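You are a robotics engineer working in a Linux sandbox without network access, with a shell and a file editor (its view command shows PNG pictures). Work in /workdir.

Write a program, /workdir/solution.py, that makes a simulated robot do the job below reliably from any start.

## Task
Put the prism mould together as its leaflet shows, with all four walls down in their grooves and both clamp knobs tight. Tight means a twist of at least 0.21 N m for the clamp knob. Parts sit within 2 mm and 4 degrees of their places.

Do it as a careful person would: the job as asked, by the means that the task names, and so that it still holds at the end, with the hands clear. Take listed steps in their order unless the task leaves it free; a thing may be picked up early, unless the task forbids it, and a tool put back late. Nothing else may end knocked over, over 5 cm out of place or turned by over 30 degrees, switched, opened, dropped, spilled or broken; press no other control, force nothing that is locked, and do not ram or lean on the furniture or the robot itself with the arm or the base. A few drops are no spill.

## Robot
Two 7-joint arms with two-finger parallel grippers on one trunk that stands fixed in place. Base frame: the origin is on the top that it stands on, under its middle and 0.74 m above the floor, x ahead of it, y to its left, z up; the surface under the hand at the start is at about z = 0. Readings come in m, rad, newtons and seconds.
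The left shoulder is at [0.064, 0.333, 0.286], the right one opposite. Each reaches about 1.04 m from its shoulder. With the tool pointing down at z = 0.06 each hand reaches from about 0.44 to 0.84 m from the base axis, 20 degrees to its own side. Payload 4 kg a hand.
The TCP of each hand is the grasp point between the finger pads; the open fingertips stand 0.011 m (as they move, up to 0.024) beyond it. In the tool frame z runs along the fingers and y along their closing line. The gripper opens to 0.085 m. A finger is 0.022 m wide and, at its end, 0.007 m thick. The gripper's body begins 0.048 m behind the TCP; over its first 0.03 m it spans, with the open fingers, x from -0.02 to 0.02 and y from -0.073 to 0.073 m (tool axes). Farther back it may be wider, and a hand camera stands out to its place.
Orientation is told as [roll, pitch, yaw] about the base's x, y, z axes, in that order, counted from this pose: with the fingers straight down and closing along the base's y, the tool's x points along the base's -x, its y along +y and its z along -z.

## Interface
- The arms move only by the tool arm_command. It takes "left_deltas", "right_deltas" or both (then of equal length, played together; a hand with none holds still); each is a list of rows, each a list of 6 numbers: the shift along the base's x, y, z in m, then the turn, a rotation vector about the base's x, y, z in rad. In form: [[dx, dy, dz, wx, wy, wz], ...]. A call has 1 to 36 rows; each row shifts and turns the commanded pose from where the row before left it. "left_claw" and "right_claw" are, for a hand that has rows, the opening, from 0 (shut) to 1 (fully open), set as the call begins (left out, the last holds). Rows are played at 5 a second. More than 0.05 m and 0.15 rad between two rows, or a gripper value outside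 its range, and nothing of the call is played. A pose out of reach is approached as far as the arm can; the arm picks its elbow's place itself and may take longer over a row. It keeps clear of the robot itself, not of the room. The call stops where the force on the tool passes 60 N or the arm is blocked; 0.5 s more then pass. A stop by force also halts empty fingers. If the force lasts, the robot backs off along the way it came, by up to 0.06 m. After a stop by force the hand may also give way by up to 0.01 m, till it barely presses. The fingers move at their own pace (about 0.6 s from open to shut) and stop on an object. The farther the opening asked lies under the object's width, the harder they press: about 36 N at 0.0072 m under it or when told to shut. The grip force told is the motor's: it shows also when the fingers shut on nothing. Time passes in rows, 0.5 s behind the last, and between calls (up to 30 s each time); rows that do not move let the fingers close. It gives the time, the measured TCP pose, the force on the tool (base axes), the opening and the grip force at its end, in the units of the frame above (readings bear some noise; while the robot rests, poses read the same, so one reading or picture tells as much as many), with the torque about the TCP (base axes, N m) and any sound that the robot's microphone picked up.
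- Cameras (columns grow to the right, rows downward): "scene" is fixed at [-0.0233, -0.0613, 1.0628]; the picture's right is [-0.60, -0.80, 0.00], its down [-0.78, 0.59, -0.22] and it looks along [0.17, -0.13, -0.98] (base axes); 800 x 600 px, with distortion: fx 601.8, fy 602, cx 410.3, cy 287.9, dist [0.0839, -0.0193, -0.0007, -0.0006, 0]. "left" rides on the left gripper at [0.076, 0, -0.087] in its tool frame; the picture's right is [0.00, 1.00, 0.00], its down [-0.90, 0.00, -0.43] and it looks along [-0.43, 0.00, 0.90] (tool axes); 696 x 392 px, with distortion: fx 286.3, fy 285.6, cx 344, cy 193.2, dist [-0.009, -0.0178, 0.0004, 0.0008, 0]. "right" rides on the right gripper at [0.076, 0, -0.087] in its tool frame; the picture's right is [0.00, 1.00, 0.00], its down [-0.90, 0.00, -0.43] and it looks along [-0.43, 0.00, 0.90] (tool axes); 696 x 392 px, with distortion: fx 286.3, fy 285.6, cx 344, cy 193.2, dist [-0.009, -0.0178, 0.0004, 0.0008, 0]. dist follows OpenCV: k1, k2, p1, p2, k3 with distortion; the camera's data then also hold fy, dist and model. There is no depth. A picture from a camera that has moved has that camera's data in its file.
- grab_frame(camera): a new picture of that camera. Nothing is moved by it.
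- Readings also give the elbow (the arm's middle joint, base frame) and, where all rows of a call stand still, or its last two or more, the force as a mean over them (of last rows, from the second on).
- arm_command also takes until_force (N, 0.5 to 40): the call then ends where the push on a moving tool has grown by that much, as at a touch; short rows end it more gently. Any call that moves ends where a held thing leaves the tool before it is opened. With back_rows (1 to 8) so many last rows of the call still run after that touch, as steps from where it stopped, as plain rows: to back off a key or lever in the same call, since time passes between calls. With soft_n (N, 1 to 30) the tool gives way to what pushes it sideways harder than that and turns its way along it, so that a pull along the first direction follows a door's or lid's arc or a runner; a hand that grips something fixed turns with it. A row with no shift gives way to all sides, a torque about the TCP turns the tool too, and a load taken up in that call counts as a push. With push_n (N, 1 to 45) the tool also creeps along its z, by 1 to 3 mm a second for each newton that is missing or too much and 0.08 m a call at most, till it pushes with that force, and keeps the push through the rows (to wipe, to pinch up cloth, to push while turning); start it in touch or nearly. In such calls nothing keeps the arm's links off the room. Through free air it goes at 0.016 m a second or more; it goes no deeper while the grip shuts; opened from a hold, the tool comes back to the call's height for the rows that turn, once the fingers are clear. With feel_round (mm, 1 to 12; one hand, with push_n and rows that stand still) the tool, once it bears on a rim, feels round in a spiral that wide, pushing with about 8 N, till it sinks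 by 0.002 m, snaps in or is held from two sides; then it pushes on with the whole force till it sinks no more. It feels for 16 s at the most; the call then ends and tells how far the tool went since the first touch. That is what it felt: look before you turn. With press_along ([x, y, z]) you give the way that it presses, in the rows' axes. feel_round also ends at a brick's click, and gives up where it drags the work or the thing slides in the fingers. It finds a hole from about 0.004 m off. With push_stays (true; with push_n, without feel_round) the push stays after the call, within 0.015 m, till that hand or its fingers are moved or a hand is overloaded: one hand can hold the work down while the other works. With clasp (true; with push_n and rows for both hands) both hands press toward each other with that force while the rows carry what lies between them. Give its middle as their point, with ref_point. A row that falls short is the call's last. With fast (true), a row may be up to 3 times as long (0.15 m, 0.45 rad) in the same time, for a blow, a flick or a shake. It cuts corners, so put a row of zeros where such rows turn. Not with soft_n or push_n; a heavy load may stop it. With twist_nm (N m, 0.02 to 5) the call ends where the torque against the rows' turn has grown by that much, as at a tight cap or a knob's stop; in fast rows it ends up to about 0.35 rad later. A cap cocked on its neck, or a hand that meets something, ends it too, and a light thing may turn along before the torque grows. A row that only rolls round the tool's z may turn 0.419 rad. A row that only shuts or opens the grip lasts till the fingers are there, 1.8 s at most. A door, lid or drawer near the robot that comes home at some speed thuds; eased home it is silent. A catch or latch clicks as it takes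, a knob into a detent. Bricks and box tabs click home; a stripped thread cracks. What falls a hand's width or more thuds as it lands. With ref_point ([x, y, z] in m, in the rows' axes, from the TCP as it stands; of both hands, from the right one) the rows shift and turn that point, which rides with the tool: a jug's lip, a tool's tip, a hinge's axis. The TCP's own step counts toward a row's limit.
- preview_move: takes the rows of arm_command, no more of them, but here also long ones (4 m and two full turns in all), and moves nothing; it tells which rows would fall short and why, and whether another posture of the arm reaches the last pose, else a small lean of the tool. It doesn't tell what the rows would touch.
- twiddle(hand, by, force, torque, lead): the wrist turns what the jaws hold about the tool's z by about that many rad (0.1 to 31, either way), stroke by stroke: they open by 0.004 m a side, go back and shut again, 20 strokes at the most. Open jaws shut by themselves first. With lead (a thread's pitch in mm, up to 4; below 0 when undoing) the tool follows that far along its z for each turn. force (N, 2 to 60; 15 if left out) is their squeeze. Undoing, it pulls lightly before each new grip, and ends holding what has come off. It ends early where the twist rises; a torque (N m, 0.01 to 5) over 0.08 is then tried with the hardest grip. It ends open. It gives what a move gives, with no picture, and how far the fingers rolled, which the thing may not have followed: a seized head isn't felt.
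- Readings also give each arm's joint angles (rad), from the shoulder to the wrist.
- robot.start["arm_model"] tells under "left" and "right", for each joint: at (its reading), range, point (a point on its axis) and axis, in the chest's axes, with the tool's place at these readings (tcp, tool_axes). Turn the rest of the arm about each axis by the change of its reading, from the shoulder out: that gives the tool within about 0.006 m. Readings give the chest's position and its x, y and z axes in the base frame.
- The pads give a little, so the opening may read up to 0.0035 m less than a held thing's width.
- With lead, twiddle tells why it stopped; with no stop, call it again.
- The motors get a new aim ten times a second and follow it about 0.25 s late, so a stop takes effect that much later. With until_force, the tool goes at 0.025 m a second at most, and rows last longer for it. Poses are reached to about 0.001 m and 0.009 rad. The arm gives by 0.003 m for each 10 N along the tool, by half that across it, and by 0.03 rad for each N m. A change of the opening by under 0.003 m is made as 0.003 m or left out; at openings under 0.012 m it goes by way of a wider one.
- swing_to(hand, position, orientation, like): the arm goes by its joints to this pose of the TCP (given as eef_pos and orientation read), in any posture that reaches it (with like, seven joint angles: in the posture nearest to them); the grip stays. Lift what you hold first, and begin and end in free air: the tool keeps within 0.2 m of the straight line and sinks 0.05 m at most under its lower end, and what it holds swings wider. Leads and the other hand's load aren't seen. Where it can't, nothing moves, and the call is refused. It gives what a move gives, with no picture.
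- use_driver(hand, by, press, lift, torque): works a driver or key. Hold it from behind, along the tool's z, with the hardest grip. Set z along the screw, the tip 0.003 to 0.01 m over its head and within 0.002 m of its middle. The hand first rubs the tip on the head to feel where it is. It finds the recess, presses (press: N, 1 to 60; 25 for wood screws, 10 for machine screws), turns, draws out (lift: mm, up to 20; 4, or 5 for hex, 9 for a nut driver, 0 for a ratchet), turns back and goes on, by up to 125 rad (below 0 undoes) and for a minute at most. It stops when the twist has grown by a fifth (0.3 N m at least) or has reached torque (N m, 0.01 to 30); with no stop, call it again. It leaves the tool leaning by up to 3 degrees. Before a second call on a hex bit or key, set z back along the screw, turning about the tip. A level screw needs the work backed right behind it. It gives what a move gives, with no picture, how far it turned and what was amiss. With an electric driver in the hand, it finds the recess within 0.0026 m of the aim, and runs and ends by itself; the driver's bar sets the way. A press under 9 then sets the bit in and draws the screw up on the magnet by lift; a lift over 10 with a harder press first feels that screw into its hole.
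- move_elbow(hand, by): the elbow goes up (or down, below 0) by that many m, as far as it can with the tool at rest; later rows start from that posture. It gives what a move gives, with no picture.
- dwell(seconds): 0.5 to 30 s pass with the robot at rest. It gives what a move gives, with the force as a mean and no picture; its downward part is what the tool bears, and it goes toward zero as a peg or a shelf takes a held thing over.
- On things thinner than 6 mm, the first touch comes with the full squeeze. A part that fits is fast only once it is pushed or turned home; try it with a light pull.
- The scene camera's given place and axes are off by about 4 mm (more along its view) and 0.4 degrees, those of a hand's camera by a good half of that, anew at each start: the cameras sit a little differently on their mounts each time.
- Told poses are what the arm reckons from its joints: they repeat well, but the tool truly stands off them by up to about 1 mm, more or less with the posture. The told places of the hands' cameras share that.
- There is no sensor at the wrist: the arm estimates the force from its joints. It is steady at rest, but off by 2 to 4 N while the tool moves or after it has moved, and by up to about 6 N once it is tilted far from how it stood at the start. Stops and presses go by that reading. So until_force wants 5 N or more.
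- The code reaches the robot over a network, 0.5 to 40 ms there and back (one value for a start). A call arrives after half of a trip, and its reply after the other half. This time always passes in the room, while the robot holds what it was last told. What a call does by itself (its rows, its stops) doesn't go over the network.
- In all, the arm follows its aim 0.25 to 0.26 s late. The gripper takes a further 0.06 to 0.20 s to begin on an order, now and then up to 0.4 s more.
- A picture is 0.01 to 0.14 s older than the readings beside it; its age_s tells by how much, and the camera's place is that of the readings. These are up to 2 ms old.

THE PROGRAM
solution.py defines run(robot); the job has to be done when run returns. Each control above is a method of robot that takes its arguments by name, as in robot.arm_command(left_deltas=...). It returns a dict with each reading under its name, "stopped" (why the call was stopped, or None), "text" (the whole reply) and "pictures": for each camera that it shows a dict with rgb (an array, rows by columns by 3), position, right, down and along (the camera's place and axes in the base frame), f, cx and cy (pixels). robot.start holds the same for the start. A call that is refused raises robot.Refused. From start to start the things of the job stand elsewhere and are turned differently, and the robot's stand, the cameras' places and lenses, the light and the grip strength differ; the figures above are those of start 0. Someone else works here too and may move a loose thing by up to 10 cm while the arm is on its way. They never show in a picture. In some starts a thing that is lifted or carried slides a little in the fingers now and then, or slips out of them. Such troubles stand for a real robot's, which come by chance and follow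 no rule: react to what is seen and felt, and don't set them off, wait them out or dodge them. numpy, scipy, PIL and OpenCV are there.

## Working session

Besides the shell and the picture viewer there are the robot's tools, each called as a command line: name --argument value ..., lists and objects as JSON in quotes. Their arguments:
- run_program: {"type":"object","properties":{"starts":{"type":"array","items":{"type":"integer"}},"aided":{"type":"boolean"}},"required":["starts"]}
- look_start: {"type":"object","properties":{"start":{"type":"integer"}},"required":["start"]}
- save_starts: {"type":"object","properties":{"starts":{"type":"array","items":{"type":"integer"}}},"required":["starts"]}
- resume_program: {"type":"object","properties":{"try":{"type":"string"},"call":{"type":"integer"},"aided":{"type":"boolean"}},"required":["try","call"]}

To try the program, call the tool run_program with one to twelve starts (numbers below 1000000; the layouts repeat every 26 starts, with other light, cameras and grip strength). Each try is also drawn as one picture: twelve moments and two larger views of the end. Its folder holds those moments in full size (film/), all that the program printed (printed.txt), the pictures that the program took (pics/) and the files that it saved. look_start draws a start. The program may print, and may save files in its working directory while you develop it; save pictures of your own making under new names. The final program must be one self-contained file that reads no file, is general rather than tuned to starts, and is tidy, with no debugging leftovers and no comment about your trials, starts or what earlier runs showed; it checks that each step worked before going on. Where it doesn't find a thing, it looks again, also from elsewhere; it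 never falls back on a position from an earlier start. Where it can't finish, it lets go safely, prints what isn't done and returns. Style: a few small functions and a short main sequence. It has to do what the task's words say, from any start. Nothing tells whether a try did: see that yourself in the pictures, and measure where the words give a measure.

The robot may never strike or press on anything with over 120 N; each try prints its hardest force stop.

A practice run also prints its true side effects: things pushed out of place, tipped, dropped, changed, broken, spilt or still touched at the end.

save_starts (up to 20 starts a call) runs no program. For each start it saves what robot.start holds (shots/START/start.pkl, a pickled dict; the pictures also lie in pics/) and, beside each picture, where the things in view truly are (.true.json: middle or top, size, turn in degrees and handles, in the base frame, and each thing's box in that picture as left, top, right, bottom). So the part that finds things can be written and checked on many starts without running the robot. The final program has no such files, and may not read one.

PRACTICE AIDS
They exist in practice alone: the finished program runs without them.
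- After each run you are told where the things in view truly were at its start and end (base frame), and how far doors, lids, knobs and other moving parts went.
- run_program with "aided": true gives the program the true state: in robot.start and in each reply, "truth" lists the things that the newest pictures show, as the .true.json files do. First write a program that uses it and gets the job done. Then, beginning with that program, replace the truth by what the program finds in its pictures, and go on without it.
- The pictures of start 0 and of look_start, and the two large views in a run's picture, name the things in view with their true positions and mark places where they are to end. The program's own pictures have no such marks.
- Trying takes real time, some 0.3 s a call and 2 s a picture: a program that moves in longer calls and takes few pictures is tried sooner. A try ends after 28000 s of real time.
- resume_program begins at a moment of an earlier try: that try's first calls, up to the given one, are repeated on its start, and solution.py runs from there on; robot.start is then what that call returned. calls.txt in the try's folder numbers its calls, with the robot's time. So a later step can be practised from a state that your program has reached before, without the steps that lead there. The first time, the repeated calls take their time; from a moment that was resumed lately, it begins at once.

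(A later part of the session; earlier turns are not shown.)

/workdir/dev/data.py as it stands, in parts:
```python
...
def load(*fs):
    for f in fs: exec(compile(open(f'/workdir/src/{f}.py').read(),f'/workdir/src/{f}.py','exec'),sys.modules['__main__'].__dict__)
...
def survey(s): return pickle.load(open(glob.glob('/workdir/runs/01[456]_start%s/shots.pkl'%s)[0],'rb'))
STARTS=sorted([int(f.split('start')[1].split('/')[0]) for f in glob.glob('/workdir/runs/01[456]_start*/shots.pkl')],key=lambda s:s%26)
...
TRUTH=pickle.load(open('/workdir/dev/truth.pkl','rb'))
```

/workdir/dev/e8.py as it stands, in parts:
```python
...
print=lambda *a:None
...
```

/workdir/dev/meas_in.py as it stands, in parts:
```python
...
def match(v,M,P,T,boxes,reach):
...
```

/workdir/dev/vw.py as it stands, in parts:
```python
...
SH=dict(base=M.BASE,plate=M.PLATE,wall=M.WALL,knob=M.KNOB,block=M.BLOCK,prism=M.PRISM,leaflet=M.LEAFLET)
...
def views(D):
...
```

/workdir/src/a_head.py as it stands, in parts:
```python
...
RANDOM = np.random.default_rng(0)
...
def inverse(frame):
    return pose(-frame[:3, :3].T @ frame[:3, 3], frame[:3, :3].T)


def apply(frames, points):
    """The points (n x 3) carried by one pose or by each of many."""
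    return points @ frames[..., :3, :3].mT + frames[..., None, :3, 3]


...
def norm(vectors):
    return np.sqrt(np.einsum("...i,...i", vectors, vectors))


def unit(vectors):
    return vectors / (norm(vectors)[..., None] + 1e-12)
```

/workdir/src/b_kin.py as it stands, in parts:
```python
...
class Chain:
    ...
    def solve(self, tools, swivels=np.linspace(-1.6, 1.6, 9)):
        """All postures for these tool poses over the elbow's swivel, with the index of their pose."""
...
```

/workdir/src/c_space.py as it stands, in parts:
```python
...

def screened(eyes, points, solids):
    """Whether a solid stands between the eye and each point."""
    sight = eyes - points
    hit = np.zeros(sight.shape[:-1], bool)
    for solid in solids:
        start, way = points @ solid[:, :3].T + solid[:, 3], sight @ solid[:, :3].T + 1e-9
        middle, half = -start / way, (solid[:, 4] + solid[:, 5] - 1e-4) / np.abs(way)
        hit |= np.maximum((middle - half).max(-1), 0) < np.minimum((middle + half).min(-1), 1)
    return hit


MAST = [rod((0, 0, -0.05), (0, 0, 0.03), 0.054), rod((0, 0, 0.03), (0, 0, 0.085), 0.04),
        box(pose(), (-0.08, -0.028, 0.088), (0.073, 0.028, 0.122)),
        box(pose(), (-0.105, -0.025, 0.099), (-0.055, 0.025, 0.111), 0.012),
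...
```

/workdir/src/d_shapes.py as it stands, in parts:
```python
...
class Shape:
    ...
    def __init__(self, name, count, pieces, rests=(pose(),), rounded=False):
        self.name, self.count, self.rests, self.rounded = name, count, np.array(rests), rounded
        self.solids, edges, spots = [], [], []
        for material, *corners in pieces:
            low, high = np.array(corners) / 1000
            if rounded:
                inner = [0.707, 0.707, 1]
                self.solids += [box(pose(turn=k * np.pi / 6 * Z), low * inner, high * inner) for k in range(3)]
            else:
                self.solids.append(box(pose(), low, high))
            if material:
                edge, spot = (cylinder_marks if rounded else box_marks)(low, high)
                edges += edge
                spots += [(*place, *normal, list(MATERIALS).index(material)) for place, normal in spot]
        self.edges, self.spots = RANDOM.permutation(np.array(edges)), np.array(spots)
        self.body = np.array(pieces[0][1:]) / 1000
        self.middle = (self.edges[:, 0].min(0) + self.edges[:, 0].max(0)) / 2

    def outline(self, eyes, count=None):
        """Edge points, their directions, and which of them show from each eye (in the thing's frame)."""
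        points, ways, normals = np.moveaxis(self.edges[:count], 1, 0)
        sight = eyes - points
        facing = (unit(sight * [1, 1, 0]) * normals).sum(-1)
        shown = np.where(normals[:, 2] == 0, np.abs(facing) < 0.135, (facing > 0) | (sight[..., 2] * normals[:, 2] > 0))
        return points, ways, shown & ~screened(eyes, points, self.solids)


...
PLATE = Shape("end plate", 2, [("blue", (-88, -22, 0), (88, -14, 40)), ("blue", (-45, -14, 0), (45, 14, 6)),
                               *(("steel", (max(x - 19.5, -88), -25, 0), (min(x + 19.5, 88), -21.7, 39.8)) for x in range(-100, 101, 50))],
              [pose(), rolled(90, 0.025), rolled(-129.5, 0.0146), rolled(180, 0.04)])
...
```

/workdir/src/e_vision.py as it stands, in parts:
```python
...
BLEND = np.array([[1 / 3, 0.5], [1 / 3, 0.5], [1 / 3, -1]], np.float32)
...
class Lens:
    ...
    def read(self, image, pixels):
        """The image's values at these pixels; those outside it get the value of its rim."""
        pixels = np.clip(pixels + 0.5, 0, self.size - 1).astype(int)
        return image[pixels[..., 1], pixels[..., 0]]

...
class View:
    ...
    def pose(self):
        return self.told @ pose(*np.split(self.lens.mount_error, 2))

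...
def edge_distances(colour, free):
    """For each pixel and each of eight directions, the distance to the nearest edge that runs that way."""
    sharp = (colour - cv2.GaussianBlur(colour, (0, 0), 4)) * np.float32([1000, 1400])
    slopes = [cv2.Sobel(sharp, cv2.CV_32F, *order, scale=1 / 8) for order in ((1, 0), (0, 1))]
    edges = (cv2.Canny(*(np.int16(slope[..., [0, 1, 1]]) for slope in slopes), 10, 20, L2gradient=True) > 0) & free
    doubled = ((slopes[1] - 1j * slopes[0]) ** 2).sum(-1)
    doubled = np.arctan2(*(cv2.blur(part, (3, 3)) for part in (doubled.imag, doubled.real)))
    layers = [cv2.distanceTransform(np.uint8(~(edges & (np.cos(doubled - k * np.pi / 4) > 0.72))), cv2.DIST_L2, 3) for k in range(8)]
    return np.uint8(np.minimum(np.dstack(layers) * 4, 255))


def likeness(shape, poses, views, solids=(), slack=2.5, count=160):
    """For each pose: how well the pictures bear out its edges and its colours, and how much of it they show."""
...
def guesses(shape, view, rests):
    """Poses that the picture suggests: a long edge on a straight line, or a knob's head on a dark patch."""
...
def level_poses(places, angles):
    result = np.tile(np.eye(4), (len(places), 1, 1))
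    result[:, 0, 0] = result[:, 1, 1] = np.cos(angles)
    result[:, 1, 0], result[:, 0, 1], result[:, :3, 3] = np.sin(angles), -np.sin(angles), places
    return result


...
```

View /workdir/dev/m1.png

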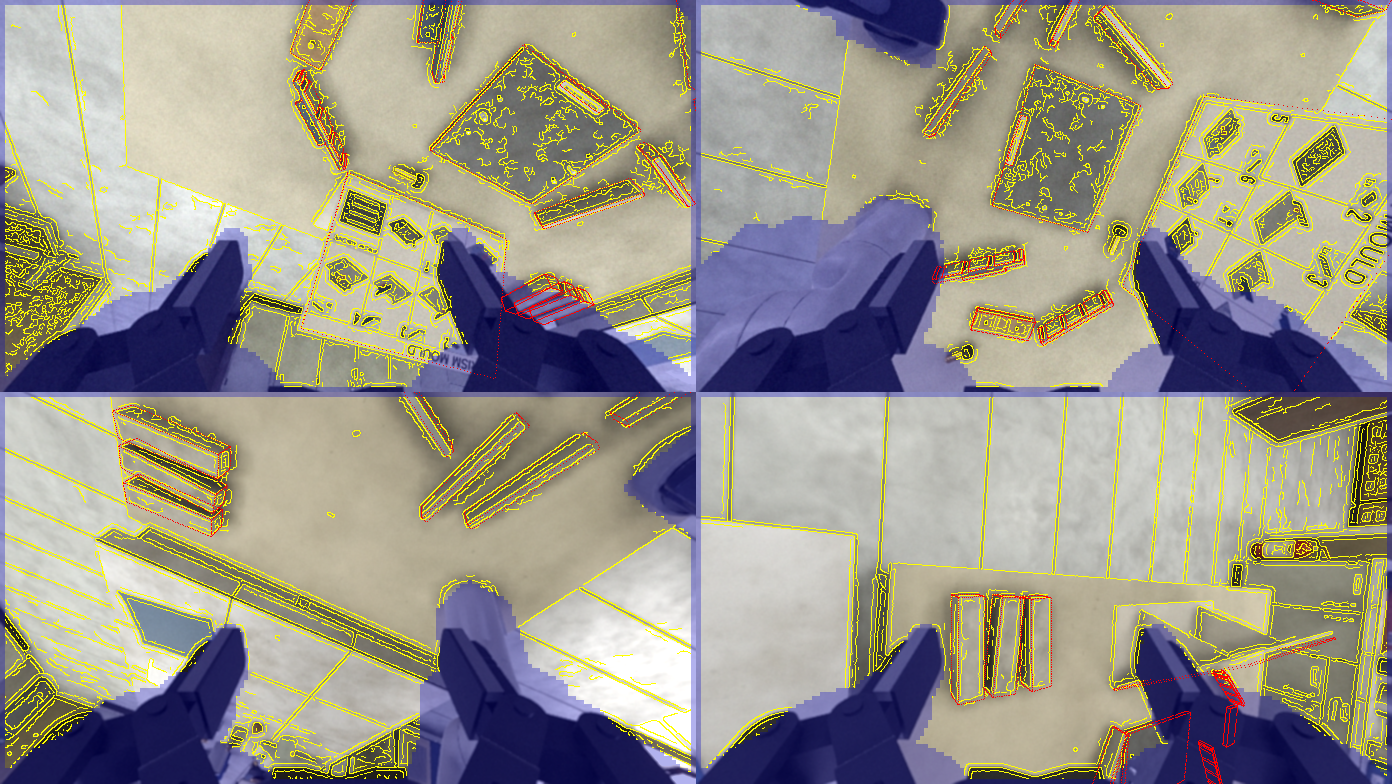

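```bash
cd /workdir/dev; python3 - <<'E'
p='/workdir/src/e_vision.py'; s=open(p).read()
a=s.index('    sharp = (colour'); b=s.index('    doubled = ((')
s=s[:a]+'''    slopes = np.array([cv2.Sobel(colour, cv2.CV_32F, *order) for order in ((1, 0), (0, 1))]) * np.float32([125, 175])
    shading = np.array([cv2.GaussianBlur(slope, (0, 0), 4) for slope in slopes])
    crisp = np.clip(1 - (slopes * shading).sum(0) / ((slopes ** 2).sum(0) + 1e-6), 0, 1)
    slopes *= crisp * np.exp(np.minimum(colour[..., :1] - 5, 0) * 0.6)
    edges = (cv2.Canny(*np.int16(slopes[..., [0, 1, 1]]), 9, 18, L2gradient=True) > 0) & free
'''+s[b:]
s+='''

def nudged(shape, frame, changes):
    """The pose shifted and turned about the thing's middle by each of these small changes."""
    changes = np.atleast_2d(changes)
    result = np.tile(frame @ pose(shape.middle), (len(changes), 1, 1))
    result[:, :3, :3] = Rotation.from_rotvec(changes[:, 3:]).as_matrix() @ frame[:3, :3]
    result[:, :3, 3] += changes[:, :3]
    return result @ pose(-shape.middle)


def merit(shape, poses, views, solids=(), slack=2.5, count=160):
    edges, colours, _ = likeness(shape, poses, views, solids, slack, count)
    return edges * np.minimum(colours + 0.15, 1)


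def climb(shape, frame, views, spread, solids=(), rounds=5):
    """The best pose near this one, by a random search that narrows."""
    for scale in np.geomspace(1, 0.15, rounds):
        changes = RANDOM.normal(0, scale, (40, 6)) * spread * (RANDOM.random((40, 6)) < 0.6)
        changes[0] = 0
        changes[:, :3] = changes[:, :3] @ level_poses([0 * Z], np.arctan2(frame[1, 0], frame[0, 0]))[0, :3, :3].T
        poses = nudged(shape, frame, changes)
        frame = poses[merit(shape, poses, views, solids, 2 + 2 * scale).argmax()]
    return frame
'''
open(p,'w').write(s)
p='/workdir/src/d_shapes.py'; s=open(p).read()
s=s.replace('''            if material:
''','''            if material is not None:
''').replace("for place, normal in spot]","for place, normal in spot if material]").replace('*(("steel", (max','*(("", (max').replace("self.edges[:count], 1, 0)","self.edges[:count and count * (1 + 2 * self.rounded)], 1, 0)")
open(p,'w').write(s)
E
cat > t10.py <<'E'
from vw import *
LEVEL=np.array([.008,.003,0,0,0,.025])
def mid(sh,T): return apply(T,sh.middle[None])[...,0,:]
R=[]
for s in STARTS[int(sys.argv[1])::2]:
    t=time.time(); V=views(survey(s)); out=[]; sol=[]
    for k in 'leaflet base plate block prism knob wall'.split():
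        sh=SH[k]; cand=[]
        for v in V:
            G=guesses(sh,v,sh.rests[:1]); G=G[(abs(G[:,:2,3]-[.4,0])<[.7,1]).all(1)]
            m=merit(sh,G,[v],sol,3.5,50); cand+=list(G[np.argsort(-m)[:30]])
        G=np.array(cand); m=merit(sh,G,V,sol,3.5); res=[]
        for i in range(sh.count+3):
            j=m.argmax()
            if m[j]<.15: break
            T=climb(sh,G[j],V,LEVEL*([.5,1,1,1,1,5] if k=='knob' else 1),sol); m[norm(mid(sh,G)-mid(sh,G[j]))<.03]=0; m[norm(mid(sh,G)-mid(sh,T))<.03]=0
            e=min([(norm((mid(sh,T)-(T2[:3,3] if k in('knob','leaflet') else mid(sh,T2)))[:2])) for k2,T2 in TRUTH[s%26] if k2==k]+[9])
            res.append((merit(sh,T[None],V,sol)[0],*np.ravel(likeness(sh,T[None],V,sol)),e,T))
        res.sort(key=lambda r:-r[0])
        if k=='leaflet': sol=[np.c_[b[:,:4]@inverse(res[0][-1]),b[:,4:]] for b in sh.solids]
        R+=[(s,k,*r) for r in res]
    print(s,round(time.time()-t,1),end='; ',flush=True)
pickle.dump(R,open(f'det{sys.argv[1]}.pkl','wb'))
E
cat > t11.py <<'E'
from data import *
R=sum([pickle.load(open(f'det{i}.pkl','rb')) for i in (0,1)],[])
for k in 'leaflet base plate block prism knob wall'.split():
    tol=.05 if k=='leaflet' else .012
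    good=[r for r in R if r[1]==k and r[6]<tol]; bad=[r for r in R if r[1]==k and r[6]>=tol]
    f=lambda r:'%d:%.2f(%.2f %.2f %.1f|%d)'%(r[0],*r[2:6],r[6]*1000)
    print(k,len(good),'of',sum(k2==k for s in STARTS for k2,T in TRUTH[s%26]),'med',np.median([r[2:7] for r in good],0).round(3))
    print('  low ',*map(f,sorted(good,key=lambda r:r[2])[:5])); print('  bad ',*map(f,sorted(bad,key=lambda r:-r[2])[:7]))
E
export OMP_NUM_THREADS=1; python3 t10.py 0 & python3 t10.py 1; wait; echo; python3 t11.py
```

```text
1 20.1; 0 21.2; 28 20.6; 29 22.2; 31 17.7; 30 20.2; 7 22.7; 32 22.6; 34 18.2; 35 21.2; 37 19.3; 36 23.7; 13 24.0; 38 23.8; 41 23.5; 40 21.6; 43 20.6; 42 22.4; 45 22.5; 44 21.1; 47 19.3; 46 19.4; 49 16.6; 48 21.7; 51 19.9; 
leaflet 8 of 25 med [0.603 0.652 0.76  1.671 0.026]
  low  37:0.51(0.63 0.66 1.6|12) 41:0.51(0.68 0.61 1.9|25) 45:0.58(0.63 0.77 1.6|25) 51:0.59(0.65 0.75 1.6|25) 7:0.62(0.69 0.75 1.1|22)
  bad  1:0.80(0.80 0.94 0.3|768) 1:0.79(0.79 0.96 0.4|773) 40:0.77(0.77 0.95 0.4|754) 44:0.76(0.76 0.96 0.5|505) 40:0.76(0.76 0.94 0.4|740) 49:0.76(0.76 0.94 0.3|920) 1:0.75(0.75 0.92 0.6|821)
base 29 of 25 med [0.861 0.861 0.948 1.681 0.002]
  low  31:0.74(0.74 0.96 1.8|0) 29:0.76(0.76 0.86 2.8|1) 38:0.77(0.77 0.95 1.5|2) 46:0.78(0.78 0.89 2.2|5) 43:0.78(0.78 0.96 1.6|3)
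  bad  34:0.63(0.63 0.91 0.4|683) 47:0.62(0.64 0.82 0.4|530) 49:0.62(0.62 0.92 0.5|1091) 35:0.62(0.62 0.89 0.7|971) 28:0.60(0.61 0.84 0.3|515) 47:0.59(0.62 0.80 0.3|521) 28:0.58(0.60 0.82 0.4|538)
plate 65 of 50 med [0.749 0.749 0.964 1.993 0.003]
  low  43:0.41(0.44 0.77 2.0|7) 48:0.56(0.57 0.83 1.3|6) 43:0.60(0.60 0.87 2.2|4) 43:0.60(0.60 0.86 1.5|1) 42:0.63(0.63 0.90 2.2|6)
  bad  49:0.72(0.72 0.92 2.1|17) 0:0.70(0.71 0.85 0.7|96) 44:0.64(0.64 0.89 1.8|19) 42:0.59(0.59 0.85 2.2|13) 45:0.58(0.58 0.85 2.4|16) 51:0.58(0.58 0.86 2.5|14) 49:0.57(0.63 0.76 2.0|37)
block 32 of 24 med [0.864 0.864 0.977 1.888 0.002]
  low  43:0.65(0.65 0.88 2.2|4) 48:0.72(0.72 0.96 1.0|4) 13:0.80(0.80 0.98 2.4|5) 29:0.80(0.80 0.90 1.2|4) 36:0.80(0.80 0.97 2.0|1)
  bad  1:0.74(0.74 0.90 0.9|9000) 1:0.74(0.74 0.90 0.9|9000) 35:0.68(0.68 0.87 1.6|12) 1:0.68(0.68 0.90 0.9|9000) 37:0.59(0.59 0.89 1.1|27) 31:0.58(0.64 0.75 2.8|30) 7:0.57(0.88 0.50 0.6|1023)
prism 54 of 51 med [0.77  0.77  0.958 1.728 0.003]
  low  32:0.64(0.64 0.94 1.4|2) 32:0.66(0.66 0.96 1.6|5) 13:0.66(0.66 0.92 1.8|4) 45:0.67(0.67 0.91 2.0|4) 13:0.68(0.68 0.91 1.6|5)
  bad  46:0.82(0.82 0.96 1.8|124) 36:0.80(0.80 0.95 1.4|59) 28:0.80(0.80 0.95 1.5|59) 46:0.80(0.80 0.96 1.9|62) 1:0.79(0.79 0.94 0.9|9000) 37:0.79(0.79 0.91 0.7|122) 37:0.79(0.79 0.92 0.8|61)
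knob 49 of 50 med [0.761 0.768 0.859 1.605 0.003]
  low  1:0.39(0.50 0.62 1.1|7) 43:0.44(0.59 0.60 1.5|7) 31:0.61(0.67 0.75 2.7|3) 43:0.61(0.65 0.78 1.1|3) 28:0.62(0.67 0.77 2.0|2)
  bad  29:0.48(0.50 0.81 0.9|43) 7:0.46(0.50 0.76 1.3|49) 29:0.45(0.45 0.85 1.1|39) 42:0.44(0.68 0.50 0.3|793) 29:0.41(0.41 0.95 0.9|42) 41:0.36(0.56 0.50 0.1|875) 37:0.35(0.46 0.61 1.1|128)
wall 97 of 100 med [0.784 0.784 0.947 1.628 0.002]
  low  38:0.57(0.57 0.91 1.8|5) 1:0.58(0.58 0.90 2.0|5) 29:0.59(0.65 0.77 2.9|6) 29:0.61(0.62 0.84 1.7|3) 35:0.65(0.65 0.94 1.3|4)
  bad  36:0.88(0.88 0.91 0.7|469) 36:0.85(0.85 0.91 0.6|489) 36:0.81(0.81 0.93 0.9|432) 34:0.77(0.77 0.92 0.8|349) 51:0.76(0.76 0.93 0.8|319) 49:0.73(0.74 0.83 0.2|406) 51:0.73(0.73 0.91 0.6|599)
```

```bash
cd /workdir/dev; python3 - <<'E'
p='/workdir/src/c_space.py'; s=open(p).read()
a=s.index('def screened'); b=s.index('MAST = ')
s=s[:a]+'''def screened(eyes, points, solids):
    """Whether a solid stands between the eye and each point."""
    eyes, points = np.broadcast_arrays(eyes, points)
    shape, hit = points.shape[:-1], np.zeros(points.size // 3, bool)
    sight, points = (np.ascontiguousarray(part.reshape(-1, 3).T, np.float32) for part in (eyes - points, points))
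    for solid in np.array(solids, np.float32):
        rate = 1 / (solid[:, :3] @ sight + 1e-12)
        middle, half = -rate * (solid[:, :3] @ points + solid[:, 3:4]), np.abs(rate) * (solid[:, 4:5] + solid[:, 5:] - 1e-4)
        hit |= np.maximum((middle - half).max(0), 0) < np.minimum((middle + half).min(0), 1)
    return hit.reshape(shape)


'''+s[b:]
open(p,'w').write(s)
p='/workdir/src/e_vision.py'; s=open(p).read()
s+='''

def edge_matches(shape, frame, view, solids, reach):
    """Edge points of the model, each with the nearest edge in the picture: its pixel, normal and weight."""
    lens, local = view.lens, inverse(view.pose) @ frame
    points, ways, shown = shape.outline(inverse(local)[:3, 3])
    points, ways = points[shown], ways[shown]
    pixels = lens.pixels(apply(local, points))
    along = unit(lens.pixels(apply(local, points + 1e-4 * ways)) - pixels)
    across, apart = along @ [[0, 1], [-1, 0]], pixels[:, None] - pixels
    beside = np.abs((apart * across).sum(-1))
    crowded = ((beside > 0.7) & (beside < 3) & (norm(apart) < 6) & (np.abs(along @ along.T) > 0.9)).any(0)
    offsets = np.arange(-reach - 1, reach + 1.1, 0.5)
    comb = pixels[:, None] + offsets[:, None] * across[:, None]
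    light = sum(cv2.remap(view.light, np.float32(comb + k * along[:, None]), None, cv2.INTER_CUBIC) for k in range(-2, 3))
    light = light / (light.mean(1, keepdims=True) + 0.5) @ BLEND * [1, 1.5]
    slope = norm(light[:, 2:] - light[:, :-2])
    before, peak, after = slope[:, :-2], slope[:, 1:-1], slope[:, 2:]
    appeal = ((peak > before) & (peak >= after) & (peak > 0.035)) * np.sqrt(peak) * np.exp(-(offsets[2:-2] / reach) ** 2)
    best = np.arange(len(points)), appeal.argmax(1)
    offset = (offsets[2:-2] + 0.25 * (before - after) / (before - 2 * peak + after - 1e-9))[best]
    good = (appeal[best] > 0) & lens.read(view.free, pixels) & ~screened(view.pose[:3, 3], apply(frame, points), solids)
    weights = np.minimum(peak[best] / 0.15, 1) * np.where(crowded, 0.2, 1)
    return points[good], (pixels + offset[:, None] * across)[good], across[good], weights[good]


def fit(shape, frame, views, spread, solids=(), reaches=(5, 3, 2, 2), lenses=()):
    """The pose that lays the model's edges on those of the pictures; also finds the mounts of these lenses."""
    spread = np.r_[spread, [0.002, 0.002, 0.002, 0.004, 0.004, 0.004] * len(lenses)] + 1e-7
    state = np.concatenate([np.zeros(6)] + [lens.mount_error for lens in lenses])

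    def adopt(values):
        for lens, error in zip(lenses, values[6:].reshape(-1, 6)):
            lens.mount_error = error
        return nudged(shape, frame, values[:6])[0]

    def misses(values):
        place = adopt(values)
        return np.concatenate([((view.lens.pixels(apply(inverse(view.pose) @ place, points)) - pixels) * across).sum(1)
                               for view, (points, pixels, across, _) in zip(views, matches)])

    for reach in reaches:
        matches = [edge_matches(shape, adopt(state), view, solids, reach) for view in views]
        miss, trust, step = misses(state), np.concatenate([match[3] for match in matches]), 0 * state
        rates = np.array([misses(state + 1e-5 * axis) - miss for axis in np.eye(len(state))]) / 1e-5
        for _ in range(8):
            weighted = rates * trust / (1 + ((miss + step @ rates) / (0.2 * reach)) ** 2)
            step = -np.linalg.solve(weighted @ rates.T + np.diag(spread ** -2), weighted @ miss + state / spread ** 2)
        state = state + step
    return adopt(state)
'''
open(p,'w').write(s)
E
cat > t12.py <<'E'
from vw import *
R=[]
for s in STARTS[::2]:
    V=views(survey(s)); T=[T for k,T in TRUTH[s%26] if k=='leaflet'][0]
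    F=climb(LEAFLET,T@pose([0,-.0965,0])@LEAFLET.rests[0],V,np.array([.002,.004,.002,.03,0,.01]))
    F=fit(LEAFLET,F,V,[.003]*3+[.02]*3); L=inverse(T)@F
    R.append([*L[:3,3]*1000,*Rotation.from_matrix(L[:3,:3]).as_euler('xyz',degrees=True),*np.ravel(likeness(LEAFLET,F[None],V))])
print(np.round(np.percentile(R,[10,50,90],axis=0),2))
import cProfile,pstats
pr=cProfile.Profile(); pr.enable()
for sh in (PLATE,WALL,KNOB):
    for v in V[:3]:
        G=guesses(sh,v,sh.rests[:1]); G=G[(abs(G[:,:2,3]-[.4,0])<[.7,1]).all(1)]; m=merit(sh,G,[v],(),3.5,50); print(len(G),end=' ')
    for i in range(3): climb(sh,G[0],V,np.ones(6)*.01)
pr.disable(); pstats.Stats(pr).strip_dirs().sort_stats('tottime').print_stats(10)
E
python3 t12.py
```

```text
[[ -1.85 -97.59   1.97  60.45  -1.44  -0.57   0.63   0.56   1.27]
 [  1.09 -94.01   3.75  61.87  -0.08   0.36   0.7    0.64   1.71]
 [  3.78 -90.52   5.67  62.46   0.94   0.93   0.81   0.78   1.87]]
1206 680 1241 1284 804 1364 576 208 240          194977 function calls in 1.565 seconds

   Ordered by: internal time
   List reduced from 184 to 10 due to restriction <10>

   ncalls  tottime  percall  cumtime  percall filename:lineno(function)
     1476    0.275    0.000    0.396    0.000 c_space.py:26(screened)
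     1107    0.181    0.000    0.181    0.000 e_vision.py:27(pixels)
     9948    0.143    0.000    0.143    0.000 {method 'reduce' of 'numpy.ufunc' objects}
     2184    0.130    0.000    0.130    0.000 a_head.py:31(apply)
     1479    0.113    0.000    0.197    0.000 e_vision.py:30(read)
       54    0.109    0.002    1.427    0.026 e_vision.py:88(likeness)
      369    0.103    0.000    0.446    0.001 d_shapes.py:36(outline)
        6    0.073    0.012    0.073    0.012 {method 'detect' of 'cv2.LineSegmentDetector' objects}
     1854    0.071    0.000    0.071    0.000 _methods.py:98(_clip)
     1260    0.037    0.000    0.037    0.000 {built-in method numpy._core._multiarray_umath.c_einsum}
```

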